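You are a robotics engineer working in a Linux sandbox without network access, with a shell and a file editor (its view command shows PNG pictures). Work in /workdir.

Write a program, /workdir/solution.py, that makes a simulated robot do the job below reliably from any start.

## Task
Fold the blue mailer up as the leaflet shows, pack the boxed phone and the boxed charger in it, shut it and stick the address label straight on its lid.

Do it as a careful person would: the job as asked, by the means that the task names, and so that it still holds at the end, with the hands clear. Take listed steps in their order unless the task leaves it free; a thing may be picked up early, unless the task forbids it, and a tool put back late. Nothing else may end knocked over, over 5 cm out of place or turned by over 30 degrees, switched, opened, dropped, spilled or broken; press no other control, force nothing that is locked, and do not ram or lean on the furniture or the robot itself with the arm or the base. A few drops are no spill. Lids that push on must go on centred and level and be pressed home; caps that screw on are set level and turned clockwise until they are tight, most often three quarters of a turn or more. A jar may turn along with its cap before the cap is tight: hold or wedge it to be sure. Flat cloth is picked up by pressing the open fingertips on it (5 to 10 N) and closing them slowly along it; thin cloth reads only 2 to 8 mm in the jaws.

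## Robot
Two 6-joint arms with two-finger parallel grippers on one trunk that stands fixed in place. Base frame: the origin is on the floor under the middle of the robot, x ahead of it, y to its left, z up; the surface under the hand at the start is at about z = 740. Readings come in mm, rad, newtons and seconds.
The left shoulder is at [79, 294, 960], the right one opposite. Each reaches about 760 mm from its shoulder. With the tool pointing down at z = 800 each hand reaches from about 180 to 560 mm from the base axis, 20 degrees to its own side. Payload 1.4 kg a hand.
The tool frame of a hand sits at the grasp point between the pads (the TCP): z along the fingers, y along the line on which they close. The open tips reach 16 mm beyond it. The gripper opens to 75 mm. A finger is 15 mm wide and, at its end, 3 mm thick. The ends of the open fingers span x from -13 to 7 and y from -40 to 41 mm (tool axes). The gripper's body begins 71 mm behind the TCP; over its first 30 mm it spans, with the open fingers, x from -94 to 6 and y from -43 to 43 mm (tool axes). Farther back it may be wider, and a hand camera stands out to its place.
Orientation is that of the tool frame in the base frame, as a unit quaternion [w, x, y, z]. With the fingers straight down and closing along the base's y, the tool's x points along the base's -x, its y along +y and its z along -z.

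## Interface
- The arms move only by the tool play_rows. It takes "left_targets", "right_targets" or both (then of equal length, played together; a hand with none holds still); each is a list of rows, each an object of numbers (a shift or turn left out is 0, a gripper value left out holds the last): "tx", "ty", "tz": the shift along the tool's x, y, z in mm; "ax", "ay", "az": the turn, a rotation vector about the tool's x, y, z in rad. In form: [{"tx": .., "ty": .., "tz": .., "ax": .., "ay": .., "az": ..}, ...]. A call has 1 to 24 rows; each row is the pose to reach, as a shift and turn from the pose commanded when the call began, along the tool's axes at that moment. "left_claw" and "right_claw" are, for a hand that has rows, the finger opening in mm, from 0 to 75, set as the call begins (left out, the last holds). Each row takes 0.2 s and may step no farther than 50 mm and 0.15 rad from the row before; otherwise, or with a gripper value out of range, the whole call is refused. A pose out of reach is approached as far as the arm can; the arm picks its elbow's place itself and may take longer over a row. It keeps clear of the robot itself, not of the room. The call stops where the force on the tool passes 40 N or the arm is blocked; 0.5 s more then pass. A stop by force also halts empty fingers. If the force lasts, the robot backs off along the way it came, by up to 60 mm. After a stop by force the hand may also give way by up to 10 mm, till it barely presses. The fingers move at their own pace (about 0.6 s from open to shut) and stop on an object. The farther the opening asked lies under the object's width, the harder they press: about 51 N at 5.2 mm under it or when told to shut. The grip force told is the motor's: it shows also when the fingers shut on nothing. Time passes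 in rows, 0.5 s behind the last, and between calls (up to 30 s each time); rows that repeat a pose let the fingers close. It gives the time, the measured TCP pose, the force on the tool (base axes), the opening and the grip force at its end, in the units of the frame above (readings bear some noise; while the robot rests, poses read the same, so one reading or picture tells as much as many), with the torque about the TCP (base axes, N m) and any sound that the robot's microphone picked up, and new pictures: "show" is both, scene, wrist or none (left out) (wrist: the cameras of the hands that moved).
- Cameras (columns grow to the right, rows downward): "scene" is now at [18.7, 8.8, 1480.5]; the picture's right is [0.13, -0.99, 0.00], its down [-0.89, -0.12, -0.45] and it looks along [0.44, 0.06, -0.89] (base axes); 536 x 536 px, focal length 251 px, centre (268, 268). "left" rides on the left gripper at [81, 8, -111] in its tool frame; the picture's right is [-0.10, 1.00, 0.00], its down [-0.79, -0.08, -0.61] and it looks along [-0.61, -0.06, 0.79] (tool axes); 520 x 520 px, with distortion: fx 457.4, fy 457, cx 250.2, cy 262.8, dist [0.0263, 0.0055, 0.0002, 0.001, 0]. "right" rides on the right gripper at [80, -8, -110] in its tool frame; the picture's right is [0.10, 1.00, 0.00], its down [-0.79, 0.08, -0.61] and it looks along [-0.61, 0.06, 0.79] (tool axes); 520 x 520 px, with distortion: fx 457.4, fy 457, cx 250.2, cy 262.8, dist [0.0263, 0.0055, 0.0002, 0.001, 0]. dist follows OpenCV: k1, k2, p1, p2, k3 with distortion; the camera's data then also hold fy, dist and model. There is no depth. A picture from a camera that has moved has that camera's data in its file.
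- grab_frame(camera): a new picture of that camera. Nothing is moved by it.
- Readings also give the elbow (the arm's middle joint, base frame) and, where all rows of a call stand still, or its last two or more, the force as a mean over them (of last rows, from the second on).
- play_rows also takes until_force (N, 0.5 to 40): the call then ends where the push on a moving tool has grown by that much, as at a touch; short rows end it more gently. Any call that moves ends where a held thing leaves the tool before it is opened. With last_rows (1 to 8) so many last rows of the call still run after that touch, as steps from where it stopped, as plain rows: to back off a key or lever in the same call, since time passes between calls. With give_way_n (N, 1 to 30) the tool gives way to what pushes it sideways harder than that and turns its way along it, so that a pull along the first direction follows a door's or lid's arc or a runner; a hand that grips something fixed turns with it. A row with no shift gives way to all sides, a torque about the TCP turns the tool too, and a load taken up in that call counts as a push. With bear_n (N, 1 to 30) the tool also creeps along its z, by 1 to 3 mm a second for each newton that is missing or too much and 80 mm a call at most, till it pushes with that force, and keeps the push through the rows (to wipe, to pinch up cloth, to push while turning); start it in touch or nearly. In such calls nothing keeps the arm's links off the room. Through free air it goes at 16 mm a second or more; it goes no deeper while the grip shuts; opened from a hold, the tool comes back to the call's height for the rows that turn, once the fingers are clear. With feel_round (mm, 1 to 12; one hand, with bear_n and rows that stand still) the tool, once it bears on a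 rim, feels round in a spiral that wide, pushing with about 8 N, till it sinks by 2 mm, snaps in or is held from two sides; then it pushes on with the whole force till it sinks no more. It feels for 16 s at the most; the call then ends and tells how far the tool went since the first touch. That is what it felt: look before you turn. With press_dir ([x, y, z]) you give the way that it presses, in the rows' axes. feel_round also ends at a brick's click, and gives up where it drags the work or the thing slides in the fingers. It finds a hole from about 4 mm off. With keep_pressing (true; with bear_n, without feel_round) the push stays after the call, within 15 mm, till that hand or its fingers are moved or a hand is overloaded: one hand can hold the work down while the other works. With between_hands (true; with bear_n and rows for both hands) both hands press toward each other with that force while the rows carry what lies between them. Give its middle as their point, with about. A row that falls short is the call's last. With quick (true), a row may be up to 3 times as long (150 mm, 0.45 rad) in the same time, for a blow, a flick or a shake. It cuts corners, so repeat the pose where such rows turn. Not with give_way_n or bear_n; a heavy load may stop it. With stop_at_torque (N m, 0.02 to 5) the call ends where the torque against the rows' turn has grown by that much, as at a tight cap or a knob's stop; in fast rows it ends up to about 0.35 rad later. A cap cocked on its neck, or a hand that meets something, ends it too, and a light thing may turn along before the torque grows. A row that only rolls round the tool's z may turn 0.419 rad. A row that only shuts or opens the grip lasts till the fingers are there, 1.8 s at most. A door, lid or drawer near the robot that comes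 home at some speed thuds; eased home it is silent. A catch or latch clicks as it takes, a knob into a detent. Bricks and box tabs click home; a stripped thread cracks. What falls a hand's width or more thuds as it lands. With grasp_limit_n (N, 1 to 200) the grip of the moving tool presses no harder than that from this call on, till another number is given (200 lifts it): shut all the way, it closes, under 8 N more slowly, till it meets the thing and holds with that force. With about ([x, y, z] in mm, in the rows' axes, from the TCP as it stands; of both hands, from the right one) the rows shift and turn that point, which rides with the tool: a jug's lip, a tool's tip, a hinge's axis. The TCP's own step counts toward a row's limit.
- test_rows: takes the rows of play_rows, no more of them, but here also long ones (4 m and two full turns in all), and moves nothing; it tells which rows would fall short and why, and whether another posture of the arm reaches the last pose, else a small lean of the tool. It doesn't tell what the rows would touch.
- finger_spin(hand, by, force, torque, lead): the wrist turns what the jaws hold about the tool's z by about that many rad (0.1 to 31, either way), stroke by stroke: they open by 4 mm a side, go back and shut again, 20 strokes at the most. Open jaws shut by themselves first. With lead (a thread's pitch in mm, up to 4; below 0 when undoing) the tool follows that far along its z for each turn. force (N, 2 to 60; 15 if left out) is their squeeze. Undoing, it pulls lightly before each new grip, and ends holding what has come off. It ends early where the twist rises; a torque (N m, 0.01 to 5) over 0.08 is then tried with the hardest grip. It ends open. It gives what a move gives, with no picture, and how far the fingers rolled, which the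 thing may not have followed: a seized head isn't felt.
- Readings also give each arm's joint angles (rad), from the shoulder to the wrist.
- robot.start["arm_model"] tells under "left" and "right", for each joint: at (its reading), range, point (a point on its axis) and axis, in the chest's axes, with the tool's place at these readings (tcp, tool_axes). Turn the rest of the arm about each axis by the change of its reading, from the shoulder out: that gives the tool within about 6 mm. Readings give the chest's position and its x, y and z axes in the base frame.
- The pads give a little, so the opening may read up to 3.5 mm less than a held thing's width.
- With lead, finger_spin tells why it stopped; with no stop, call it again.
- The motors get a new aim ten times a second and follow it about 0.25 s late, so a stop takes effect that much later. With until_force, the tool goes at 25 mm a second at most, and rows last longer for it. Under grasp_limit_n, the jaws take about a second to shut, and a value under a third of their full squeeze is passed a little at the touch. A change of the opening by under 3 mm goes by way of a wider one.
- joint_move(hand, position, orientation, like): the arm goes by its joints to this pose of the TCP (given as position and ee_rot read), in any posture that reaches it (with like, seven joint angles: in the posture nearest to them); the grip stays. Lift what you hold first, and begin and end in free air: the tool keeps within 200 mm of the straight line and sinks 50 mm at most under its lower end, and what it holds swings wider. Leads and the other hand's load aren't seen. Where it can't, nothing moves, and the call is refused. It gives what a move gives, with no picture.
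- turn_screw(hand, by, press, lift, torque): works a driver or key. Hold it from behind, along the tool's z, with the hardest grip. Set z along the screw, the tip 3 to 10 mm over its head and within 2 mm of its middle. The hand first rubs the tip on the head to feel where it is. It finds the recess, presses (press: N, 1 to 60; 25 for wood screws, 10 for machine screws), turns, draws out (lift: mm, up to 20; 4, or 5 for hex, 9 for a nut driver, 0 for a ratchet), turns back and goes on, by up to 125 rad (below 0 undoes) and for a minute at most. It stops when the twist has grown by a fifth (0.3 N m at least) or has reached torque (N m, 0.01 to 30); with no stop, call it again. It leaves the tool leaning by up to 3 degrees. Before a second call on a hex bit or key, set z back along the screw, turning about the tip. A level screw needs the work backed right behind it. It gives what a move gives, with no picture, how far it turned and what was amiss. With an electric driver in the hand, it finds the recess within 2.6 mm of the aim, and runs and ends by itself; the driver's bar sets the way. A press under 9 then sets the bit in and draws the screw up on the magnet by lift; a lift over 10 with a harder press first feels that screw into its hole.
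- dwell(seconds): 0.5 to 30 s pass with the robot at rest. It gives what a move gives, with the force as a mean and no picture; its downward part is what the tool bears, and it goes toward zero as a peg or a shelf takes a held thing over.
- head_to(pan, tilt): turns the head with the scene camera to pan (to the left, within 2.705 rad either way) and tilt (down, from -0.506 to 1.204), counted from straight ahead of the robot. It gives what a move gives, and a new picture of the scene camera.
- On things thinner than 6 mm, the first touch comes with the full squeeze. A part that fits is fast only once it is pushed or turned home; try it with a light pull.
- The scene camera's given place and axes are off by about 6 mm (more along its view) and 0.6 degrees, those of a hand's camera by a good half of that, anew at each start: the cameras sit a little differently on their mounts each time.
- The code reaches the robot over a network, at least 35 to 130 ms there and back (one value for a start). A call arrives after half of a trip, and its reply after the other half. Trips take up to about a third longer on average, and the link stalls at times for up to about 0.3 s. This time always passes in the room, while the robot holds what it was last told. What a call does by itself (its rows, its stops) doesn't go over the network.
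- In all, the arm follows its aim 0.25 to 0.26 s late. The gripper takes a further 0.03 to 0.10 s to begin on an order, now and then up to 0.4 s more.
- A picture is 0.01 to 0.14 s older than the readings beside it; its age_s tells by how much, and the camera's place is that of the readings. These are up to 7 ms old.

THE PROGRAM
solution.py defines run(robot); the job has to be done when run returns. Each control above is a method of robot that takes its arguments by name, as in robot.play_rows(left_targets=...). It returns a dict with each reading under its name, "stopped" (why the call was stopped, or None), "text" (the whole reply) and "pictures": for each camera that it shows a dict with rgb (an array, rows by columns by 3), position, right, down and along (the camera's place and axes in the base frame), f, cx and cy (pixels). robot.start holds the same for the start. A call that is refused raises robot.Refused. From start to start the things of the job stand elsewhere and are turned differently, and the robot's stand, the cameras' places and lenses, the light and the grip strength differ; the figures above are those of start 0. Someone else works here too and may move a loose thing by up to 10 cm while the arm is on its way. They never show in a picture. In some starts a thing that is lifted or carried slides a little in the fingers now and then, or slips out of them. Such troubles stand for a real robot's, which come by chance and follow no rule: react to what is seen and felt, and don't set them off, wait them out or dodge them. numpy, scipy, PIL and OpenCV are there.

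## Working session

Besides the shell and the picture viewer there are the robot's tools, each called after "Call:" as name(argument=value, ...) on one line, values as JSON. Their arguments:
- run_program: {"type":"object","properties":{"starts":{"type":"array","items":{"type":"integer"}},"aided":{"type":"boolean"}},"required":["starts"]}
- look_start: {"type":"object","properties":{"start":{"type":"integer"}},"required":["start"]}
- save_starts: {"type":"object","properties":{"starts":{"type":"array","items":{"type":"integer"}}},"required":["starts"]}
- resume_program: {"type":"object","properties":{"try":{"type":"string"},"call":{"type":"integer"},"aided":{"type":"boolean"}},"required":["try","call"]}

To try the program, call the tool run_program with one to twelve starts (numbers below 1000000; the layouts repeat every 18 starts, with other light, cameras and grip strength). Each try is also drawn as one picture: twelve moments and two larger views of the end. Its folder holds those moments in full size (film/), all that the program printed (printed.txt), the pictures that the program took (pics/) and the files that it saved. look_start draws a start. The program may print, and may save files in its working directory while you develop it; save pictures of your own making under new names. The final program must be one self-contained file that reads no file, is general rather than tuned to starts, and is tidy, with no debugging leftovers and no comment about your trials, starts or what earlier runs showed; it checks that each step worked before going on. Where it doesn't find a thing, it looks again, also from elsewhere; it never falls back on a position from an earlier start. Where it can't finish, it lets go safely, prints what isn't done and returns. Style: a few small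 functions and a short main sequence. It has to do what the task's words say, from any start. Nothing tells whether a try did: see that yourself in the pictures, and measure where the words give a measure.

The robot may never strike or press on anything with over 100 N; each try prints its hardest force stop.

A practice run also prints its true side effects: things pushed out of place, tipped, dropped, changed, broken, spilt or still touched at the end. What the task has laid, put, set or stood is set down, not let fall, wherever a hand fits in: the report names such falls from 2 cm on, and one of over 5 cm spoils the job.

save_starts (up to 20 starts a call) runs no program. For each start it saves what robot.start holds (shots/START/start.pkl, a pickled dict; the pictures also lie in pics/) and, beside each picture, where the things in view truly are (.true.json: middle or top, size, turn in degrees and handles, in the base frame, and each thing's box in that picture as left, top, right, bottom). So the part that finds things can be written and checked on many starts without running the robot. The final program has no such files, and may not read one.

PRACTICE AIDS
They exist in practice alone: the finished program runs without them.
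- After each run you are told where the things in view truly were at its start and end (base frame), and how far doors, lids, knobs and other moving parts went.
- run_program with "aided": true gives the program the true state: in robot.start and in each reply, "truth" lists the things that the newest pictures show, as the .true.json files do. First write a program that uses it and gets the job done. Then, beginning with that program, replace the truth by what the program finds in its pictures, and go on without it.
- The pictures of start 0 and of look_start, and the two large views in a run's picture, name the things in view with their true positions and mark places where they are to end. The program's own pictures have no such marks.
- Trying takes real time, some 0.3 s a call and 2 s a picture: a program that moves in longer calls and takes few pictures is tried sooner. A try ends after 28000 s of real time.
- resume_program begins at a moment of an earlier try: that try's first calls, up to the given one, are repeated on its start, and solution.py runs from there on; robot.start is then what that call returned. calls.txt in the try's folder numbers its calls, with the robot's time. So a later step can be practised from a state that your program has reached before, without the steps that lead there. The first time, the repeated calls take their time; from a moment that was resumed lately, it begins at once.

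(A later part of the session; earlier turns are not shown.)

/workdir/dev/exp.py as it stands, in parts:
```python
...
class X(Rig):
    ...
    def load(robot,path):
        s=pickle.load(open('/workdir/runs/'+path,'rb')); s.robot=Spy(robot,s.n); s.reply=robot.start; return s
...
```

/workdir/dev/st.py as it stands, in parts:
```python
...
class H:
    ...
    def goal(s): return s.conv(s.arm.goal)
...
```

View /workdir/v/a.png

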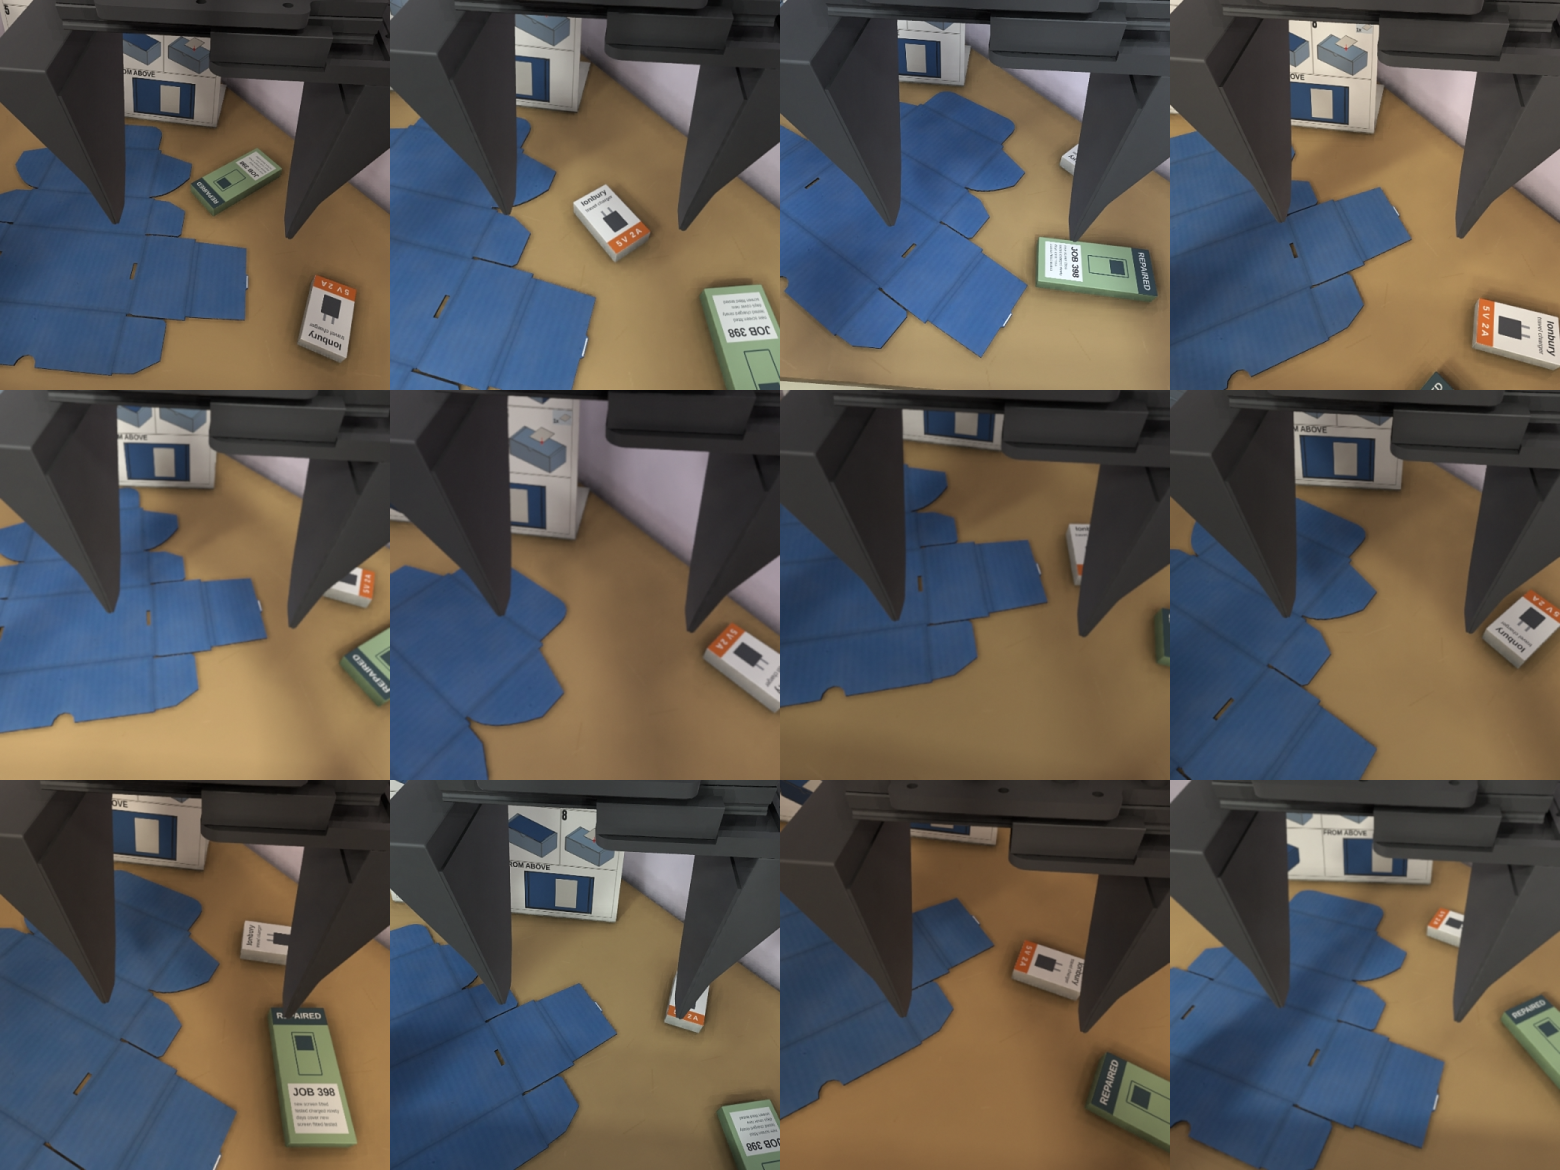

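```bash
mkdir -p /workdir/src; cd /workdir/src; cat > p1_arm.py <<'EOF'
"""Fold a mailer, pack two boxed goods in it, shut it and label it, with two soft-jointed arms.

Lengths are in mm, forces in N, joint angles in rad and all other angles in degrees.
"""
import cv2
import numpy as np
from scipy.optimize import least_squares
from scipy.sparse.csgraph import shortest_path
from scipy.spatial.distance import cdist
from scipy.spatial.transform import Rotation

TABLE = 740.
SIDE = {'left': 1, 'right': -1}
X, Y, Z = np.eye(3)
NIL = np.zeros(3)


class Trouble(Exception):
    """A step did not go as it should."""


# ---------------------------------------------------------------- frames

def spin(vector):
    return cv2.Rodrigues(np.array(vector, float))[0]


def turn(axis, degrees):
    return spin(axis * np.radians(degrees))


def frame(R=np.eye(3), p=NIL):
    T = np.eye(4)
    T[:3, :3], T[:3, 3] = R, p
    return T


def inv(T):
    return frame(T[:3, :3].T, -T[:3, :3].T @ T[:3, 3])


def apply(T, points):
    return np.asarray(points, float) @ T[:3, :3].T + T[:3, 3]


def shift(T, x=0, y=0, z=0):
    return frame(p=[x, y, z]) @ T


def twist(v):
    return frame(spin(v[3:]), v[:3])


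def untwist(T):
    return np.r_[T[:3, 3], Rotation.from_matrix(T[:3, :3]).as_rotvec()]


def blend(A, B, t):
    return frame(A[:3, :3] @ spin(untwist(inv(A) @ B)[3:] * t), A[:3, 3] + t * (B[:3, 3] - A[:3, 3]))


def gap(A, B):
    """The distance and the angle (rad) between two frames."""
    return np.linalg.norm(untwist(inv(A) @ B).reshape(2, 3), axis=1)


def on_table(x, y, yaw=0):
    return frame(turn(Z, yaw), [x, y, TABLE])


def heading(T):
    return np.degrees(np.arctan2(T[1, 0], T[0, 0]))


def tilt(yaw, to_x=0, to_y=0):
    """Fingers down with the camera looking toward yaw, then the wrist leant toward +x and toward +y."""
    return turn(X, -to_y) @ turn(Y, to_x) @ turn(Z, yaw) @ np.diag([-1., 1, -1])


def at(point, R, jaw=0):
    """The tool frame that puts the fingertips on a point, or the one tip that stands at jaw along the tool's y."""
    return frame(R, point - R @ [0, jaw, 16])


def lookup(key, rows):
    """The other columns of a table, where its first column reads key."""
    columns = np.array(rows, float).T
    return [np.interp(key, columns[0], column) for column in columns[1:]]


# ---------------------------------------------------------------- the arms

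Q_MIN = np.array([-2.583, -1.535, .4, -1.535, .035, -2.059])
Q_MAX = np.array([3.019, 2.059, 3.054, 1.535, 3.106, 2.059])
Q_MID = np.array([.4, .6, 1.5, 1., 1.57, 0])
FLANGE = np.array([[0., 0, 1], [0, 1, 0], [-1, 0, 0]])
STIFF = np.array([80, 80, 80, 10, 10, 10]) * 1e3        # N mm / rad
DRAG = np.array([6, 16, 11, 7, 3, 8]) * 1e-3            # how far friction makes each joint lag
# The error model: joint zeros, flex under weight, gains, backlash, the arm's mount and the camera's mount.
ERROR_SPREAD = np.r_[.015, .02, .02, .03, .03, .05, 0, .002, .004, .015, .01, .01, np.full(6, .01), np.full(6, .002),
                     1, 1, 2, .01, .015, .005, 4, 4, 4, .005, .005, .005]
# Balls (x, y, z, radius) that fill one finger and the rest of the hand, in the tool frame.
FINGER = np.array([[0, 1, 12, 5], [-2, 2, 2, 7], [-1, 4, -12, 8], [-18, 4, -12, 9], [-3, 6, -30, 10], [-20, 6, -30, 10],
                   [-36, 6, -31, 10], [-8, 11, -53, 15], [-32, 11, -53, 15], [-56, 11, -55, 15]], float)
PALM = np.array([[x, y, -83, 22] for x in (-12, -44, -76) for y in (-28, 0, 28)]
                + [[-45, -47, -80, 16], [-45, 47, -80, 16], [-44, 0, -125, 33], [-44, 0, -168, 36], [88, 8, -121, 24],
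                   [0, 0, -124, 9], [18, 2, -124, 9], [36, 4, -124, 9], [54, 6, -124, 9]], float)


def chain(hand, q):
    """Joint points, joint axes and the tool frame at joint angles q."""
    s = SIDE[hand]
    R0 = spin(-s * q[0] * Z)
    R3 = R0 @ spin((q[1] + q[2] + q[3] - np.pi / 2) * Y)
    R4 = R3 @ spin(s * (q[4] - np.pi / 2) * Z)
    R5 = R4 @ spin(-s * q[5] * X)
    points = np.cumsum([[60, 300 * s, 960], R0 @ [20, 0, 0], R0 @ spin(q[1] * Y) @ [0, 0, 264],
                        R0 @ spin((q[1] + q[2] - np.pi / 2) * Y) @ [245, 0, 60], R3 @ [74, 0, 0], NIL], axis=0)
    axes = np.array([-s * Z, R0[:, 1], R0[:, 1], R0[:, 1], s * R3[:, 2], -s * R4[:, 0]])
    return points, axes, frame(R5 @ FLANGE, points[5] + R5 @ [166.3, 0, -44])


def fk(hand, q):
    return chain(hand, q)[2]


def ik(hand, T):
    """Joint angles for a tool frame; where the arm is too short, those of the stretched arm."""
    s = SIDE[hand]
    wrist = apply(T, [-44, 0, -166.3]) - [60, 300 * s, 960]
    bearing = np.arctan2(wrist[1], wrist[0])
    M = spin(-bearing * Z) @ T[:3, :3] @ FLANGE.T
    yaw, pitch = np.arcsin(np.clip(M[1, 0], -1, 1)), np.arctan2(-M[0, 0], -M[2, 0]) + np.pi / 2
    N = spin(-yaw * Z) @ spin(-pitch * Y) @ M
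    out, up = np.hypot(*wrist[:2]) - 20 - 74 * np.cos(pitch), wrist[2] + 74 * np.sin(pitch)
    fore = np.hypot(245, 60)
    bend = np.arccos(np.clip((out ** 2 + up ** 2 - 264 ** 2 - fore ** 2) / (2 * 264 * fore), -1, 1))
    shoulder = np.arctan2(out, up) - np.arctan2(fore * np.sin(bend), 264 + fore * np.cos(bend))
    elbow = bend + np.arctan2(60, 245)
    return np.array([-s * bearing, shoulder, elbow, pitch + np.pi / 2 - shoulder - elbow, np.pi / 2 + s * yaw,
                     -s * np.arctan2(N[2, 1], N[1, 1])])


def margin(hand, T):
    """How far the nearest joint is from its limit at this tool frame; below 0 when out of reach."""
    q = ik(hand, T)
    return min((q - Q_MIN).min(), (Q_MAX - q).min())


def true_tool(hand, q, way, error):
    """Where the tool truly is at motor angles q, which last ran in the directions way."""
    points, axes, T = chain(hand, q)
    weight = np.zeros(6)
    spots = [*(points[1:4] + points[2:5]) / 2, apply(T, [-35, 0, -115])]
    for spot, mass, n in zip(spots, (1.4, 1., .5, .9), (2, 3, 4, 6)):
        lever = spot - points[:n]
        weight[:n] += mass * 9.81e-3 * (axes[:n, 1] * lever[:, 0] - axes[:n, 0] * lever[:, 1])
    bent = q + error[:6] + error[6:12] * weight + error[12:18] * (q - Q_MID) + error[18:24] * way
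    return frame(p=points[0]) @ twist(error[24:30]) @ frame(p=-points[0]) @ fk(hand, bent)


def read_tool(reply, hand):
    return frame(Rotation.from_quat(np.roll(reply[hand + '_ee_rot'], -1)).as_matrix(), reply[hand + '_position'])


class Arm:
    """One arm: where it truly is (pose), where it shall be (goal), and the pose commanded for that (aim)."""

    def __init__(self, hand, reply):
        self.hand, self.error, self.way, self.load = hand, np.zeros(len(ERROR_SPREAD)), np.zeros(6), np.zeros((0, 4))
        self.read(reply)
        self.rest(read_tool(reply, hand))

    def read(self, reply):
        self.q = ik(self.hand, read_tool(reply, self.hand))
        self.width, self.grip = reply[self.hand + '_width'], reply[self.hand + '_finger_force']

    def rest(self, aim):
        self.aim, self.goal_q, self.wrench, self.sure = aim, ik(self.hand, aim), np.zeros(6), True
        self.goal = true_tool(self.hand, self.goal_q, self.way, self.error)

    @property
    def pose(self):
        return true_tool(self.hand, self.q, self.way, self.error)

    def motors(self, T):
        q = wanted = ik(self.hand, T)
        for _ in range(3):
            q = q + wanted - ik(self.hand, true_tool(self.hand, q, self.way, self.error))
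        return q

    def command(self, T, wrench):
        """The aim under which the soft joints hold the tool at T while its fingertips exert the wrench."""
        q = self.motors(T)
        self.way = np.clip(self.way + (q - self.goal_q) / 1.5e-3, -1, 1)
        self.goal, self.goal_q, self.wrench = T, q, wrench
        points, axes, tool = chain(self.hand, q)
        give = (np.cross(axes, apply(tool, 16 * Z) - points) @ wrench[:3] + axes @ wrench[3:]) / STIFF
        give /= max(1, *gap(tool, fk(self.hand, q + give)) / [92, .3])
        return fk(self.hand, np.clip(q + DRAG * self.way + give, Q_MIN + .02, Q_MAX - .02))

    def mend(self):
        """The aim that takes out what the joints still miss of their goal."""
        miss = self.goal_q - self.q
        back = (miss * self.way < 0) & (np.abs(miss) > 2e-3)
        step = miss * ((miss * self.way > 0) | back) - 1.6 * DRAG * self.way * back
        self.way = np.where(back, -self.way, self.way)
        return fk(self.hand, np.clip(ik(self.hand, self.aim) + np.clip(step, -.04, .04), Q_MIN + .02, Q_MAX - .02))

    def balls(self, q, width):
        """Balls that fill the arm when its joints truly stand at q: fingers first, the upper arm last."""
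        points, axes, T = chain(self.hand, q)
        jaw = FINGER + [0, width / 2, 0, 0]
        tool = np.vstack([jaw, jaw * [1, -1, 1, 1], self.load, PALM * [1, SIDE[self.hand], 1, 1]])
        links = np.vstack([points[4] + SIDE[self.hand] * 45 * axes[4], np.linspace(points[3], points[2], 7),
                           np.linspace(points[2], points[1], 6)[1:-1]])
        return np.vstack([np.c_[apply(T, tool[:, :3]), tool[:, 3]], np.c_[links, np.full(len(links), 40)]])

    @property
    def shape(self):
        return self.balls(ik(self.hand, self.pose), self.width)


class Rig:
    """Both arms on the robot."""

    def __init__(self, robot):
        self.robot, self.heard = robot, ''
        self.arms = {hand: Arm(hand, robot.start) for hand in SIDE}

    def play(self, hand, aims, **options):
        arm = self.arms[hand]
        rows = [dict(zip(('tx', 'ty', 'tz', 'ax', 'ay', 'az'), untwist(inv(arm.aim) @ T).tolist())) for T in aims]
        reply = self.robot.play_rows(**{hand + '_targets': rows}, **options)
        arm.aim = aims[-1]
        self.heard += reply['text']
        for each in self.arms.values():
            each.read(reply)
            if 'now the measured' in reply['text']:
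                each.rest(read_tool(reply, each.hand))
        if 'out of reach' in reply['text'] and not reply['stopped']:
            arm.rest(read_tool(reply, hand))
            arm.sure = False
            raise Trouble(f'the {hand} arm could not reach')
        if reply['stopped']:
            raise Trouble(reply['stopped'])

    def move(self, hand, path, step=10, jaws=None, hold=0, settle=0, grip=None):
        """Take a hand through a list of (true tool frame, wrench), by at most step mm a row."""
        arm = self.arms[hand]
        if min(margin(hand, T) for T, _ in path) < -.15:
            raise Trouble(f'a pose lies beyond the {hand} arm')
        aims = [arm.aim]
        for (A, f), (B, g) in zip([(arm.goal, arm.wrench)] + path, path):
            rows = int(np.ceil(max(1, *gap(A, B) / [step, min(.13, step / 100)], np.linalg.norm((g - f)[:3]) / 7) - 1e-6))
            for t in np.arange(1, rows + 1) / rows:
                last, aim = aims[-1], arm.command(blend(A, B, t), f + (g - f) * t)
                parts = int(np.ceil(max(1, *gap(last, aim) / [49, .148])))
                aims += [blend(last, aim, (k + 1) / parts) for k in range(parts)]
        aims += aims[-1:] * hold
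        options = {key: float(value) for key, value in ((hand + '_claw', jaws), ('grasp_limit_n', grip)) if value is not None}
        for k in range(1, len(aims), 24):
            self.play(hand, aims[k:k + 24], **options)
        for _ in range(settle):
            self.play(hand, [arm.mend()])

    def swing(self, hand, T):
        """Go to T by the robot's own joint move, after which the commanded pose is known exactly."""
        arm = self.arms[hand]
        quaternion = np.roll(Rotation.from_matrix(T[:3, :3]).as_quat(), 1)
        before = arm.q
        arm.read(self.robot.joint_move(hand=hand, position=T[:3, 3].tolist(), orientation=quaternion.tolist()))
        arm.way = np.clip(arm.way + (arm.q - before) / 1.5e-3, -1, 1)
        arm.rest(T)
EOF
cat > ../solution.py <<'EOF'
import sys; sys.path.insert(0,'/workdir/src')
from p1_arm import *
import pickle,time
np.set_printoptions(precision=1,suppress=True,linewidth=200)
def run(robot):
    t0=time.time(); r=Rig(robot)
    for h,s in SIDE.items():
        a=r.arms[h]; q=np.array([-1.3,0,1.5,1.3,1.57,0])
        print(h,'start',a.q*1000)
        q1=a.q+[-.2,0,0,0,0,0]
        r.move(h,[(fk(h,q1),np.zeros(6))],step=30); print(' lag',(ik(h,a.aim)-a.q)*1000,a.way)
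        r.swing(h,fk(h,q1+[-.1,-.1,.1,.1,.1,.1])); print(' lag after swing',(ik(h,a.aim)-a.q)*1000,a.way)
        q0=a.q
        r.move(h,[(fk(h,q0+(q-q0)*t),np.zeros(6)) for t in np.linspace(0,1,12)[1:]],step=42); print(' lag',(ik(h,a.aim)-a.q)*1000,a.way)
    p=robot.grab_frame(camera='scene'); pickle.dump((p,robot.start['truth']),open('survey.pkl','wb')); print(t0%10000,time.time()%10000,p['clock'])
EOF
cd /workdir/src; python3 -c "
import sys; sys.path.insert(0,'/workdir/dev')
import kin,ctl,p1_arm as P,numpy as np,pickle,time
rng=np.random.default_rng(0); e=0
for k in range(300):
    q=rng.uniform(P.Q_MIN*.6+.3,P.Q_MAX*.7); h=['left','right'][k%2]
    T=P.fk(h,q); assert np.abs(T-kin.fk(h,q)).max()<1e-6
    a=kin.ik(h,T); b=P.ik(h,T); e=max(e,np.abs(a-b).max()); E=rng.normal(size=36)*ctl.ARM_SPREAD
    assert np.abs(P.true_tool(h,q,np.ones(6),E)-ctl.true_tool(h,q,np.ones(6),E)).max()<1e-6
print(e)
t=time.time()
for k in range(1000): P.true_tool(h,q,np.ones(6),E)
print(time.time()-t)
print(P.fk('left',np.array([-1.3,0,1.5,1.3,1.57,0])).round(2))
for k in range(18):
    s=pickle.load(open(f'../shots/{k}/start.pkl','rb')); print(k,np.round(P.ik('right',P.read_tool(s,'right'))-np.array(s['right_joint angles'])[[0,1,3,4,5,6]],3),end='')
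"
```

```text
1.7763568394002505e-15
0.5961208343505859
[[-2.50000e-01 -9.60000e-01  9.00000e-02  1.40160e+02]
 [-9.10000e-01  2.70000e-01  3.20000e-01  5.88240e+02]
 [-3.30000e-01 -0.00000e+00 -9.40000e-01  1.06002e+03]
 [ 0.00000e+00  0.00000e+00  0.00000e+00  1.00000e+00]]
0 [-0.001  0.001 -0.002  0.002 -0.001  0.001]1 [ 0.    -0.    -0.001  0.002 -0.002 -0.001]2 [ 0.     0.    -0.001  0.001 -0.001  0.   ]3 [ 0.    -0.001  0.001  0.    -0.    -0.001]4 [ 0.    -0.     0.    -0.001 -0.     0.   ]5 [-0.    -0.002  0.002 -0.001  0.001  0.001]6 [-0.001  0.    -0.001 -0.    -0.001 -0.001]7 [-0.    -0.001  0.    -0.     0.001 -0.   ]8 [-0.001  0.002 -0.002  0.001  0.    -0.002]9 [-0.     0.001 -0.002  0.    -0.001 -0.   ]10 [-0.001 -0.001  0.003 -0.002 -0.001  0.001]11 [ 0.001  0.001 -0.002  0.001 -0.001  0.002]12 [ 0.001  0.001 -0.002  0.003  0.001 -0.   ]13 [ 0.001  0.001 -0.001  0.     0.001 -0.001]14 [-0.001  0.001 -0.001  0.002  0.     0.001]15 [-0.    -0.001  0.002 -0.002  0.    -0.001]16 [-0.001 -0.     0.002 -0.001 -0.001  0.   ]17 [ 0.002 -0.001  0.001 -0.001  0.001  0.002]
```

Call:
run_program(starts=[1,6,15], aided=true)

```text
start 1: the program crashed; ended at 10 s after 6 calls; force stops 0; side effects: none; picture: runs/075_start1/film.png
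truly, at the start (base frame, mm): blue mailer middle [463.0, 248.0, 741.0], turned -98.0 degrees; boxed phone middle [478.0, -124.0, 749.0], turned -39.0 degrees; blue mailer inside top [467.0, 248.0, 743.0], turned -98.0 degrees; boxed charger middle [563.0, 17.0, 750.0], turned 147.0 degrees; address label middle [390.0, 582.0, 815.0], turned -79.0 degrees; blue mailer left front ear middle [398.0, 371.0, 741.0], turned to -0.0 degrees (shut 90.0, open 0.0); blue mailer front wall middle [381.0, 259.0, 741.0], turned to 0.0 degrees (shut 90.0, open 0.0); blue mailer left outer wall middle [480.0, 372.0, 741.0], turned to 0.0 degrees (shut 90.0, open 0.0); blue mailer right front ear middle [367.0, 148.0, 741.0], turned to -0.0 degrees (shut 90.0, open 0.0); blue mailer left wall top middle [485.0, 407.0, 741.0], turned to -0.0 degrees (shut 90.0, open 0.0); blue mailer right inner wall middle [437.0, 56.0, 741.0], turned to -0.0 degrees (shut 90.0, open 0.0); blue mailer left inner wall middle [490.0, 440.0, 742.0], turned to -0.0 degrees (shut 90.0, open 0.0); blue mailer right wall top middle [441.0, 90.0, 741.0], turned to -0.0 degrees (shut 90.0, open 0.0); blue mailer right outer wall middle [446.0, 124.0, 741.0], turned to -0.0 degrees (shut 90.0, open 0.0); blue mailer left back ear middle [559.0, 349.0, 742.0], turned to 0.0 degrees (shut 90.0, open 0.0); blue mailer back wall middle [546.0, 237.0, 741.0], turned to -0.0 degrees (shut 90.0, open 0.0)
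truly, at the end (base frame, mm): blue mailer middle [463.0, 248.0, 741.0], turned -98.0 degrees; boxed phone middle [478.0, -124.0, 749.0], turned -39.0 degrees; blue mailer inside top [467.0, 248.0, 743.0], turned -98.0 degrees; boxed charger middle [563.0, 17.0, 750.0], turned 147.0 degrees; address label middle [390.0, 582.0, 815.0], turned -79.0 degrees; label feeder middle [432.0, 590.0, 777.0], turned -79.0 degrees
truly, parts that move: blue mailer left front ear turns from 90 (shut) to 0 (open) degrees: -0 at the start, -0 to -0 on the way, -0 at the end; blue mailer front wall turns from 90 (shut) to 0 (open) degrees: 0 at the start, 0 to 0 on the way, 0 at the end; blue mailer left outer wall turns from 90 (shut) to 0 (open) degrees: 0 at the start, 0 to 0 on the way, 0 at the end; blue mailer right front ear turns from 90 (shut) to 0 (open) degrees: -0 at the start, -0 to -0 on the way, -0 at the end; blue mailer left wall top turns from 90 (shut) to 0 (open) degrees: -0 at the start, -0 to -0 on the way, -0 at the end; blue mailer right inner wall turns from 90 (shut) to 0 (open) degrees: -0 at the start, -0 to -0 on the way, -0 at the end; blue mailer left inner wall turns from 90 (shut) to 0 (open) degrees: -0 at the start, -0 to -0 on the way, -0 at the end; blue mailer right wall top turns from 90 (shut) to 0 (open) degrees: -0 at the start, -0 to -0 on the way, -0 at the end
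left start [-123.8  211.7 1686.1 1236.6 1579.9 -137.9]
 lag [ -4.9  12.7 -13.8   2.   -4.5   0.9] [-1.  1. -1. -0.  0.  0.]
 lag after swing [-4.4 -9.4  8.2  6.7  8.2  8.3] [-1. -1.  1.  1.  1.  1.]
 lag [ -5.6 -15.5  -3.2 -13.3  -7.2  10.2] [-1. -1. -1. -1. -1.  1.]
right start [ 889.6  535.5 1241.  1362.7 1561.1  885.6]
 lag [-6.1 10.3 -3.4 -0.1 -6.6  0.8] [-1.   1.  -1.   1.  -0.8  0.9]
 lag after swing [ -4.6 -14.8   9.7   6.2   2.7   4.2] [-1. -1.  1.  1.  1.  1.]
Traceback (most recent call last):
  File "solution.py", line 14, in run
    r.move(h,[(fk(h,q0+(q-q0)*t),np.zeros(6)) for t in np.linspace(0,1,12)[1:]],step=42); print(' lag',(ik(h,a.aim)-a.q)*1000,a.way)
    ~~~~~~^^^^^^^^^^^^^^^^^^^^^^^^^^^^^^^^^^^^^^^^^^^^^^^^^^^^^^^^^^^^^^^^^^^^^^^^^^^^^^
  File "/workdir/src/p1_arm.py", line 263, in move
    self.play(hand, aims[k:k + 24], **options)
    ~~~~~~~~~^^^^^^^^^^^^^^^^^^^^^^^^^^^^^^^^^
  File "/workdir/src/p1_arm.py", line 246, in play
    raise Trouble(reply['stopped'])
p1_arm.Trouble: stopped in row 11 (right hand): the arm was blocked (forearm on something outside); the commanded pose is now the measured one

start 6: the program crashed; ended at 10 s after 6 calls; force stops 1, the hardest at 40 N; side effects: none; picture: runs/075_start6/film.png
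truly, at the start (base frame, mm): blue mailer middle [364.0, 65.0, 741.0], turned -57.0 degrees; boxed phone middle [240.0, -214.0, 749.0], turned -38.0 degrees; blue mailer inside top [367.0, 67.0, 743.0], turned -57.0 degrees; boxed charger middle [351.0, -260.0, 750.0], turned 174.0 degrees; address label middle [397.0, 407.0, 815.0], turned -68.0 degrees; blue mailer left outer wall middle [296.0, 169.0, 741.0], turned to -0.0 degrees (shut 90.0, open 0.0); blue mailer left wall top middle [277.0, 199.0, 741.0], turned to -0.0 degrees (shut 90.0, open 0.0); blue mailer left front ear middle [234.0, 114.0, 741.0], turned to -0.0 degrees (shut 90.0, open 0.0); blue mailer left back ear middle [371.0, 203.0, 741.0], turned to 0.0 degrees (shut 90.0, open 0.0); blue mailer front wall middle [295.0, 19.0, 741.0], turned to 0.0 degrees (shut 90.0, open 0.0); blue mailer left inner wall middle [258.0, 227.0, 741.0], turned to -0.0 degrees (shut 90.0, open 0.0); blue mailer back wall middle [434.0, 110.0, 741.0], turned to -0.0 degrees (shut 90.0, open 0.0); blue mailer right front ear middle [357.0, -74.0, 741.0], turned to -0.0 degrees (shut 90.0, open 0.0); blue mailer left lid wing middle [444.0, 242.0, 741.0], turned to 0.0 degrees (shut 90.0, open 0.0); blue mailer lid middle [502.0, 154.0, 741.0], turned to -0.0 degrees (shut 90.0, open 0.0); blue mailer right outer wall middle [432.0, -40.0, 741.0], turned to -0.0 degrees (shut 90.0, open 0.0)
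truly, at the end (base frame, mm): blue mailer middle [364.0, 65.0, 741.0], turned -57.0 degrees; boxed phone middle [240.0, -214.0, 749.0], turned -38.0 degrees; blue mailer inside top [367.0, 67.0, 743.0], turned -57.0 degrees; boxed charger middle [351.0, -260.0, 750.0], turned 174.0 degrees; address label middle [397.0, 407.0, 815.0], turned -68.0 degrees; blue mailer right front ear middle [357.0, -74.0, 741.0], turned to -0.0 degrees (shut 90.0, open 0.0); blue mailer right inner wall middle [470.0, -98.0, 741.0], turned to -0.0 degrees (shut 90.0, open 0.0); blue mailer right wall top middle [451.0, -69.0, 741.0], turned to -0.0 degrees (shut 90.0, open 0.0); blue mailer right outer wall middle [432.0, -40.0, 741.0], turned to -0.0 degrees (shut 90.0, open 0.0); label feeder middle [437.0, 423.0, 777.0], turned -68.0 degrees
truly, parts that move: blue mailer left outer wall turns from 90 (shut) to 0 (open) degrees: -0 at the start, -0 to -0 on the way, -0 at the end; blue mailer left wall top turns from 90 (shut) to 0 (open) degrees: -0 at the start, -0 to -0 on the way, -0 at the end; blue mailer left front ear turns from 90 (shut) to 0 (open) degrees: -0 at the start, -0 to -0 on the way, -0 at the end; blue mailer left back ear turns from 90 (shut) to 0 (open) degrees: 0 at the start, 0 to 0 on the way, 0 at the end; blue mailer front wall turns from 90 (shut) to 0 (open) degrees: 0 at the start, 0 to 0 on the way, 0 at the end; blue mailer left inner wall turns from 90 (shut) to 0 (open) degrees: -0 at the start, -0 to -0 on the way, -0 at the end; blue mailer back wall turns from 90 (shut) to 0 (open) degrees: -0 at the start, -0 to -0 on the way, -0 at the end; blue mailer right front ear turns from 90 (shut) to 0 (open) degrees: -0 at the start, -0 to -0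 on the way, -0 at the end
left start [ 535.7  265.1 1618.  1252.4 1560.5  531.8]
 lag [-8.5  7.7 -2.9 -2.5 -3.1  1.1] [-1.  1. -1.  0. -0.  0.]
 lag after swing [ -7.2 -10.3   6.3   5.5   4.3   9.7] [-1. -1.  1.  1.  1.  1.]
 lag [  1.7  -1.5 -11.3  -6.   -4.9   1.5] [-1. -1. -1. -1. -1. -1.]
right start [ 544.4  283.2 1413.2 1442.7 1562.9  538.4]
 lag [-10.   22.5 -23.6   6.9  -2.5  -5. ] [-1.   1.  -1.   0.1  0.   0.2]
 lag after swing [-1.4 -0.6 -8.3 21.8  5.7  7.9] [-1. -1.  1.  1.  1.  1.]
Traceback (most recent call last):
  File "solution.py", line 14, in run
    r.move(h,[(fk(h,q0+(q-q0)*t),np.zeros(6)) for t in np.linspace(0,1,12)[1:]],step=42); print(' lag',(ik(h,a.aim)-a.q)*1000,a.way)
    ~~~~~~^^^^^^^^^^^^^^^^^^^^^^^^^^^^^^^^^^^^^^^^^^^^^^^^^^^^^^^^^^^^^^^^^^^^^^^^^^^^^^
  File "/workdir/src/p1_arm.py", line 263, in move
    self.play(hand, aims[k:k + 24], **options)
    ~~~~~~~~~^^^^^^^^^^^^^^^^^^^^^^^^^^^^^^^^^
  File "/workdir/src/p1_arm.py", line 246, in play
    raise Trouble(reply['stopped'])
p1_arm.Trouble: stopped in row 5 (right hand): the force on the tool passed its limit at 40 N (the readings are from after the stop); the commanded pose is now the measured one

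start 15: the program crashed; ended at 6 s after 5 calls; force stops 0; side effects: none; picture: runs/075_start15/film.png
truly, at the start (base frame, mm): blue mailer middle [295.0, 89.0, 741.0], turned -53.0 degrees; boxed phone middle [254.0, -272.0, 749.0], turned 104.0 degrees; blue mailer inside top [299.0, 92.0, 743.0], turned -53.0 degrees; boxed charger middle [449.0, -210.0, 750.0], turned -104.0 degrees; address label middle [293.0, 396.0, 815.0], turned -57.0 degrees; blue mailer back wall middle [362.0, 139.0, 741.0], turned to -0.0 degrees (shut 90.0, open 0.0); blue mailer lid middle [427.0, 188.0, 741.0], turned to -0.0 degrees (shut 90.0, open 0.0); blue mailer left back ear middle [293.0, 228.0, 741.0], turned to 0.0 degrees (shut 90.0, open 0.0); blue mailer left lid wing middle [364.0, 272.0, 741.0], turned to 0.0 degrees (shut 90.0, open 0.0); blue mailer left outer wall middle [220.0, 189.0, 741.0], turned to -0.0 degrees (shut 90.0, open 0.0); blue mailer right back ear middle [428.0, 48.0, 741.0], turned to 0.0 degrees (shut 90.0, open 0.0); blue mailer right lid wing middle [490.0, 104.0, 741.0], turned to 0.0 degrees (shut 90.0, open 0.0); blue mailer tuck flap middle [489.0, 234.0, 741.0], turned to -0.0 degrees (shut 90.0, open 0.0); blue mailer left wall top middle [200.0, 217.0, 741.0], turned to -0.0 degrees (shut 90.0, open 0.0); blue mailer right front ear middle [298.0, -50.0, 741.0], turned to -0.0 degrees (shut 90.0, open 0.0); blue mailer right outer wall middle [370.0, -11.0, 741.0], turned to -0.0 degrees (shut 90.0, open 0.0)
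truly, at the end (base frame, mm): blue mailer middle [295.0, 89.0, 741.0], turned -53.0 degrees; boxed phone middle [254.0, -272.0, 749.0], turned 104.0 degrees; blue mailer inside top [299.0, 92.0, 743.0], turned -53.0 degrees; boxed charger middle [449.0, -210.0, 750.0], turned -104.0 degrees; address label middle [293.0, 396.0, 815.0], turned -57.0 degrees; blue mailer right front ear middle [298.0, -50.0, 741.0], turned to -0.0 degrees (shut 90.0, open 0.0); blue mailer right inner wall middle [412.0, -66.0, 741.0], turned to -0.0 degrees (shut 90.0, open 0.0); blue mailer right wall top middle [391.0, -39.0, 741.0], turned to -0.0 degrees (shut 90.0, open 0.0); blue mailer right outer wall middle [370.0, -11.0, 741.0], turned to -0.0 degrees (shut 90.0, open 0.0); blue mailer front wall middle [229.0, 40.0, 741.0], turned to 0.0 degrees (shut 90.0, open 0.0); blue mailer right back ear middle [428.0, 48.0, 741.0], turned to 0.0 degrees (shut 90.0, open 0.0); blue mailer back wall middle [362.0, 139.0, 741.0], turned to -0.0 degrees (shut 90.0, open 0.0); label feeder middle [329.0, 419.0, 777.0], turned -57.0 degrees; blue mailer right lid wing middle [490.0, 104.0, 741.0], turned to 0.0 degrees (shut 90.0, open 0.0); blue mailer left outer wall middle [220.0, 189.0, 741.0], turned to -0.0 degrees (shut 90.0, open 0.0); blue mailer lid middle [427.0, 188.0, 741.0], turned to -0.0 degrees (shut 90.0, open 0.0)
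truly, parts that move: blue mailer back wall turns from 90 (shut) to 0 (open) degrees: -0 at the start, -0 to -0 on the way, -0 at the end; blue mailer lid turns from 90 (shut) to 0 (open) degrees: -0 at the start, -0 to -0 on the way, -0 at the end; blue mailer left back ear turns from 90 (shut) to 0 (open) degrees: 0 at the start, 0 to 0 on the way, 0 at the end; blue mailer left lid wing turns from 90 (shut) to 0 (open) degrees: 0 at the start, 0 to 0 on the way, 0 at the end; blue mailer left outer wall turns from 90 (shut) to 0 (open) degrees: -0 at the start, -0 to -0 on the way, -0 at the end; blue mailer right back ear turns from 90 (shut) to 0 (open) degrees: 0 at the start, 0 to 0 on the way, 0 at the end; blue mailer right lid wing turns from 90 (shut) to 0 (open) degrees: 0 at the start, 0 to 0 on the way, 0 at the end; blue mailer tuck flap turns from 90 (shut) to 0 (open) degrees: -0 at the start, -0 to -0 on the way, -0 at the end
left start [ 366.4  361.  1494.7 1288.7 1561.2  364.4]
 lag [ -1.4  15.3 -11.7   1.3   0.2   2.3] [-1.   1.  -1.   0.4  0.   0. ]
 lag after swing [ -4.8 -12.2   8.7   3.9   4.    5.4] [-1. -1.  1.  1.  1.  1.]
 lag [ -1.3 -10.5 -13.9  -3.5  -8.6  -6.9] [-1. -1. -1. -1. -1. -1.]
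right start [ 737.5  242.1 1405.2 1489.1 1562.   735.5]
 lag [-3.5  4.6  1.6 -1.7 -2.3  2.1] [-1.  1. -1.  0. -0.  0.]
Traceback (most recent call last):
  File "solution.py", line 12, in run
    r.swing(h,fk(h,q1+[-.1,-.1,.1,.1,.1,.1])); print(' lag after swing',(ik(h,a.aim)-a.q)*1000,a.way)
    ~~~~~~~^^^^^^^^^^^^^^^^^^^^^^^^^^^^^^^^^^
  File "/workdir/src/p1_arm.py", line 272, in swing
    arm.read(self.robot.joint_move(hand=hand, position=T[:3, 3].tolist(), orientation=quaternion.tolist()))
             ~~~~~~~~~~~~~~~~~~~~~^^^^^^^^^^^^^^^^^^^^^^^^^^^^^^^^^^^^^^^^^^^^^^^^^^^^^^^^^^^^^^^^^^^^^^^^
Refused: it found no way there; nothing moved
```

```bash
cd /workdir; tail -n 12 runs/075_*/printed.txt
```

```text
==> runs/075_start1/printed.txt <==
  File "<frozen runpy>", line 88, in _run_code
  File "solution.py", line 14, in run
    r.move(h,[(fk(h,q0+(q-q0)*t),np.zeros(6)) for t in np.linspace(0,1,12)[1:]],step=42); print(' lag',(ik(h,a.aim)-a.q)*1000,a.way)
    ~~~~~~^^^^^^^^^^^^^^^^^^^^^^^^^^^^^^^^^^^^^^^^^^^^^^^^^^^^^^^^^^^^^^^^^^^^^^^^^^^^^^
  File "/workdir/src/p1_arm.py", line 263, in move
    self.play(hand, aims[k:k + 24], **options)
    ~~~~~~~~~^^^^^^^^^^^^^^^^^^^^^^^^^^^^^^^^^
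  File "/workdir/src/p1_arm.py", line 246, in play
    raise Trouble(reply['stopped'])
p1_arm.Trouble: stopped in row 11 (right hand): the arm was blocked (forearm on something outside); the commanded pose is now the measured one

==> runs/075_start15/printed.txt <==
  File "solution.py", line 12, in run
    r.swing(h,fk(h,q1+[-.1,-.1,.1,.1,.1,.1])); print(' lag after swing',(ik(h,a.aim)-a.q)*1000,a.way)
    ~~~~~~~^^^^^^^^^^^^^^^^^^^^^^^^^^^^^^^^^^
  File "/workdir/src/p1_arm.py", line 272, in swing
    arm.read(self.robot.joint_move(hand=hand, position=T[:3, 3].tolist(), orientation=quaternion.tolist()))
             ~~~~~~~~~~~~~~~~~~~~~^^^^^^^^^^^^^^^^^^^^^^^^^^^^^^^^^^^^^^^^^^^^^^^^^^^^^^^^^^^^^^^^^^^^^^^^
           ~~~~~~~~~~~~^^
Refused: it found no way there; nothing moved

==> runs/075_start6/printed.txt <==
  File "<frozen runpy>", line 88, in _run_code
  File "solution.py", line 14, in run
    r.move(h,[(fk(h,q0+(q-q0)*t),np.zeros(6)) for t in np.linspace(0,1,12)[1:]],step=42); print(' lag',(ik(h,a.aim)-a.q)*1000,a.way)
    ~~~~~~^^^^^^^^^^^^^^^^^^^^^^^^^^^^^^^^^^^^^^^^^^^^^^^^^^^^^^^^^^^^^^^^^^^^^^^^^^^^^^
  File "/workdir/src/p1_arm.py", line 263, in move
    self.play(hand, aims[k:k + 24], **options)
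    ~~~~~~~~~^^^^^^^^^^^^^^^^^^^^^^^^^^^^^^^^^
  File "/workdir/src/p1_arm.py", line 246, in play
    raise Trouble(reply['stopped'])
p1_arm.Trouble: stopped in row 5 (right hand): the force on the tool passed its limit at 40 N (the readings are from after the stop); the commanded pose is now the measured one
```

```bash
cd /workdir; python3 -c "
import cv2,numpy as np
ims=[cv2.imread(f'runs/075_start{k}/film.png')[400:1000,0:1280] for k in (1,6,15)]
cv2.imwrite('v/a.png',np.vstack(ims))"; cat runs/075_start6/calls.txt | cut -c1-300; ls -la --time-style=full-iso runs/075_*/solution.py runs/075_*/printed.txt runs/075_*/film.png
```

```text
1 1.2 s play_rows
2 2.1 s joint_move
3 6.0 s play_rows
4 7.2 s play_rows
5 8.0 s joint_move
6 9.6 s play_rows
-rw-r--r-- 1 agent agent 579360 1970-01-01 00:00:00.000000000 +0000 runs/075_start1/film.png
-rw-r--r-- 1 agent agent   1361 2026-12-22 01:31:41.913119470 +0000 runs/075_start1/printed.txt
-rw-r--r-- 1 agent agent    848 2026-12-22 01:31:32.986380984 +0000 runs/075_start1/solution.py
-rw-r--r-- 1 agent agent 653470 1970-01-01 00:00:00.000000000 +0000 runs/075_start15/film.png
-rw-r--r-- 1 agent agent   1343 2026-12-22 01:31:40.297119414 +0000 runs/075_start15/printed.txt
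-rw-r--r-- 1 agent agent    848 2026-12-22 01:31:33.111903257 +0000 runs/075_start15/solution.py
-rw-r--r-- 1 agent agent 603116 1970-01-01 00:00:00.000000000 +0000 runs/075_start6/film.png
-rw-r--r-- 1 agent agent   1395 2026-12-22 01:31:42.145119478 +0000 runs/075_start6/printed.txt
-rw-r--r-- 1 agent agent    848 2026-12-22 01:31:33.193803559 +0000 runs/075_start6/solution.py
```

View /workdir/v/a.png

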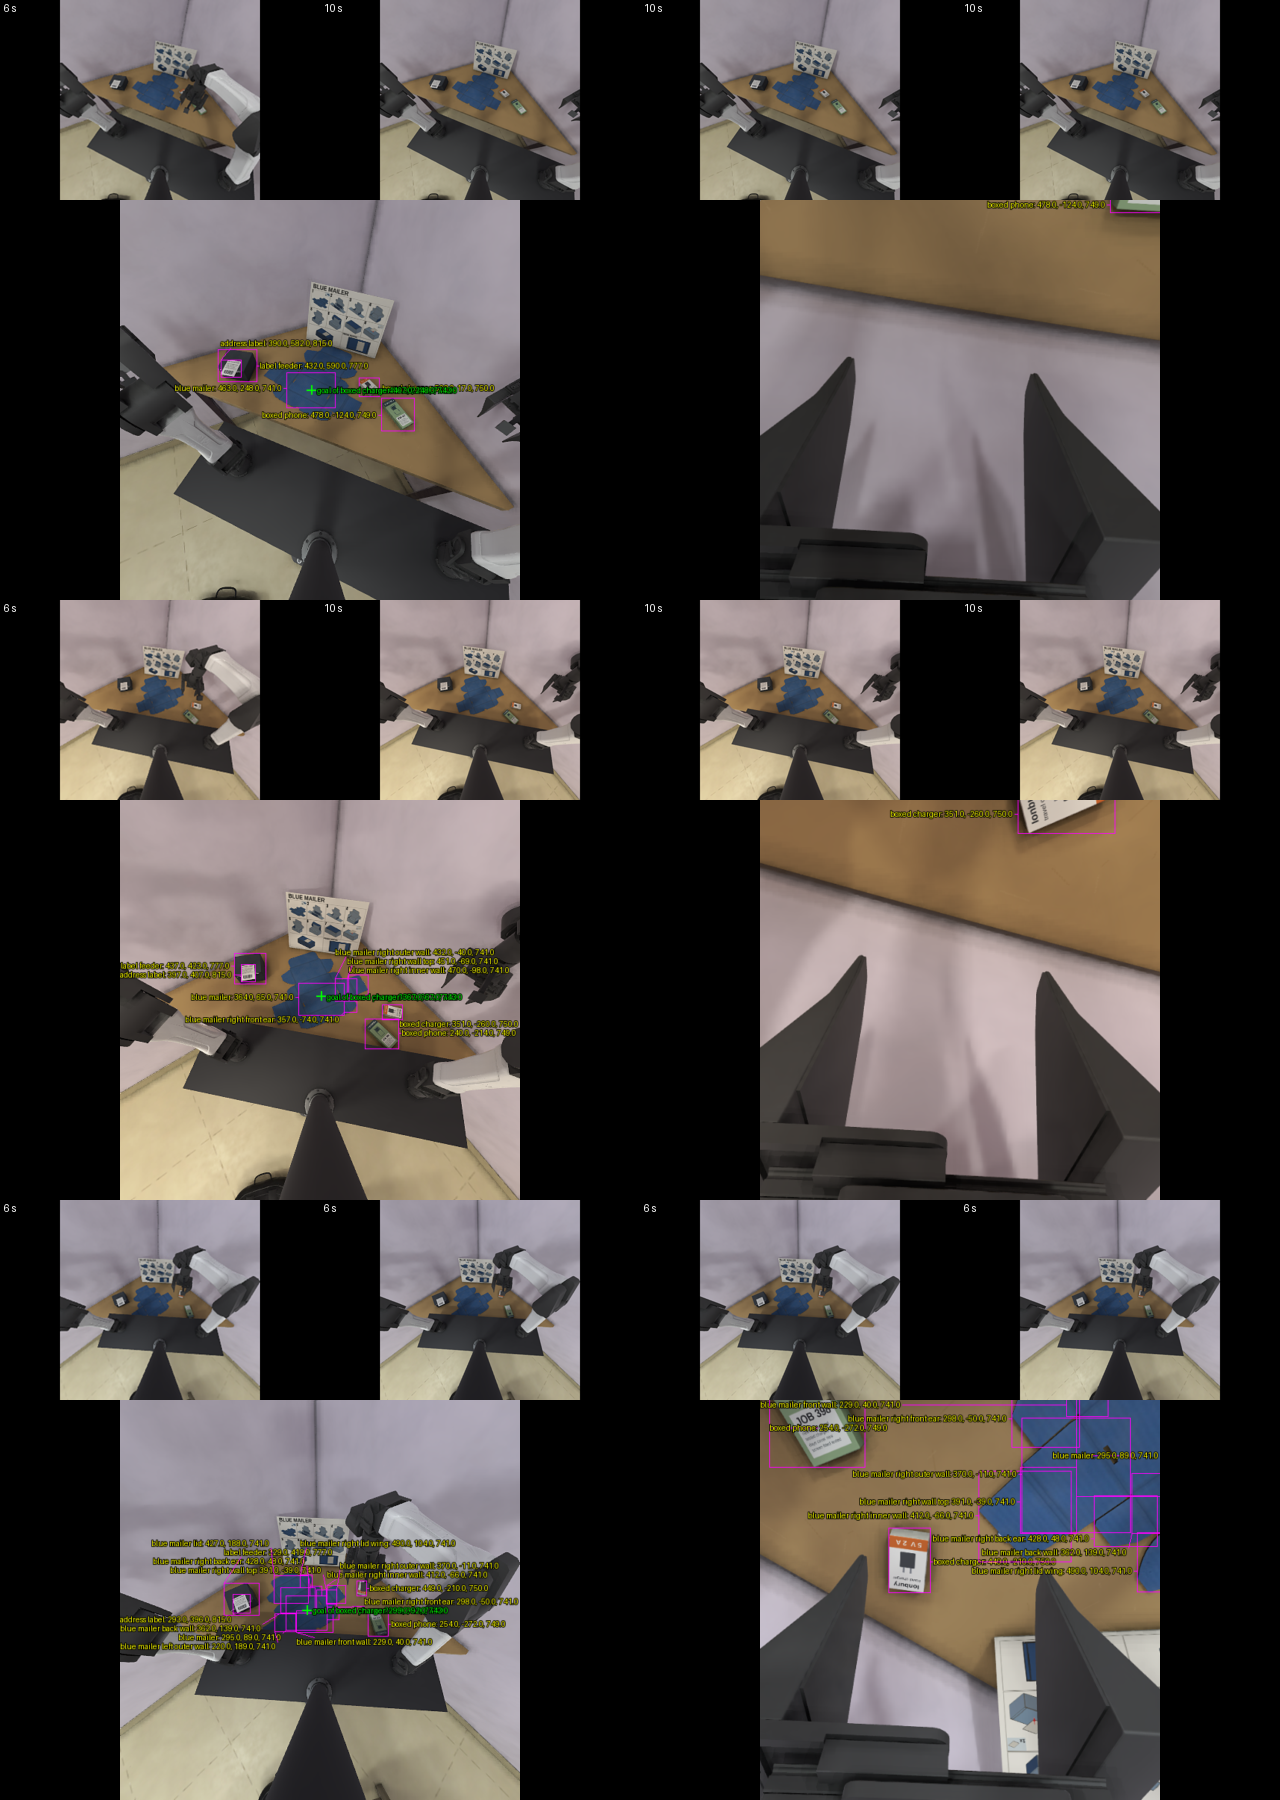

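```bash
cd /workdir
cat > solution.py <<'EOF'
import sys; sys.path.insert(0,'/workdir/src')
from p1_arm import *
import pickle,time
def run(robot):
    r=Rig(robot)
    for h,s in SIDE.items():
        a=r.arms[h]; q=np.array([-1.2,-.35,1.85,1.4,1.57,0])
        r.swing(h,fk(h,np.r_[a.q[0]/2,q[1:]])); r.swing(h,fk(h,q))
    p=robot.grab_frame(camera='scene'); pickle.dump(p,open('survey.pkl','wb'))
EOF
```

```text
(no output)
```

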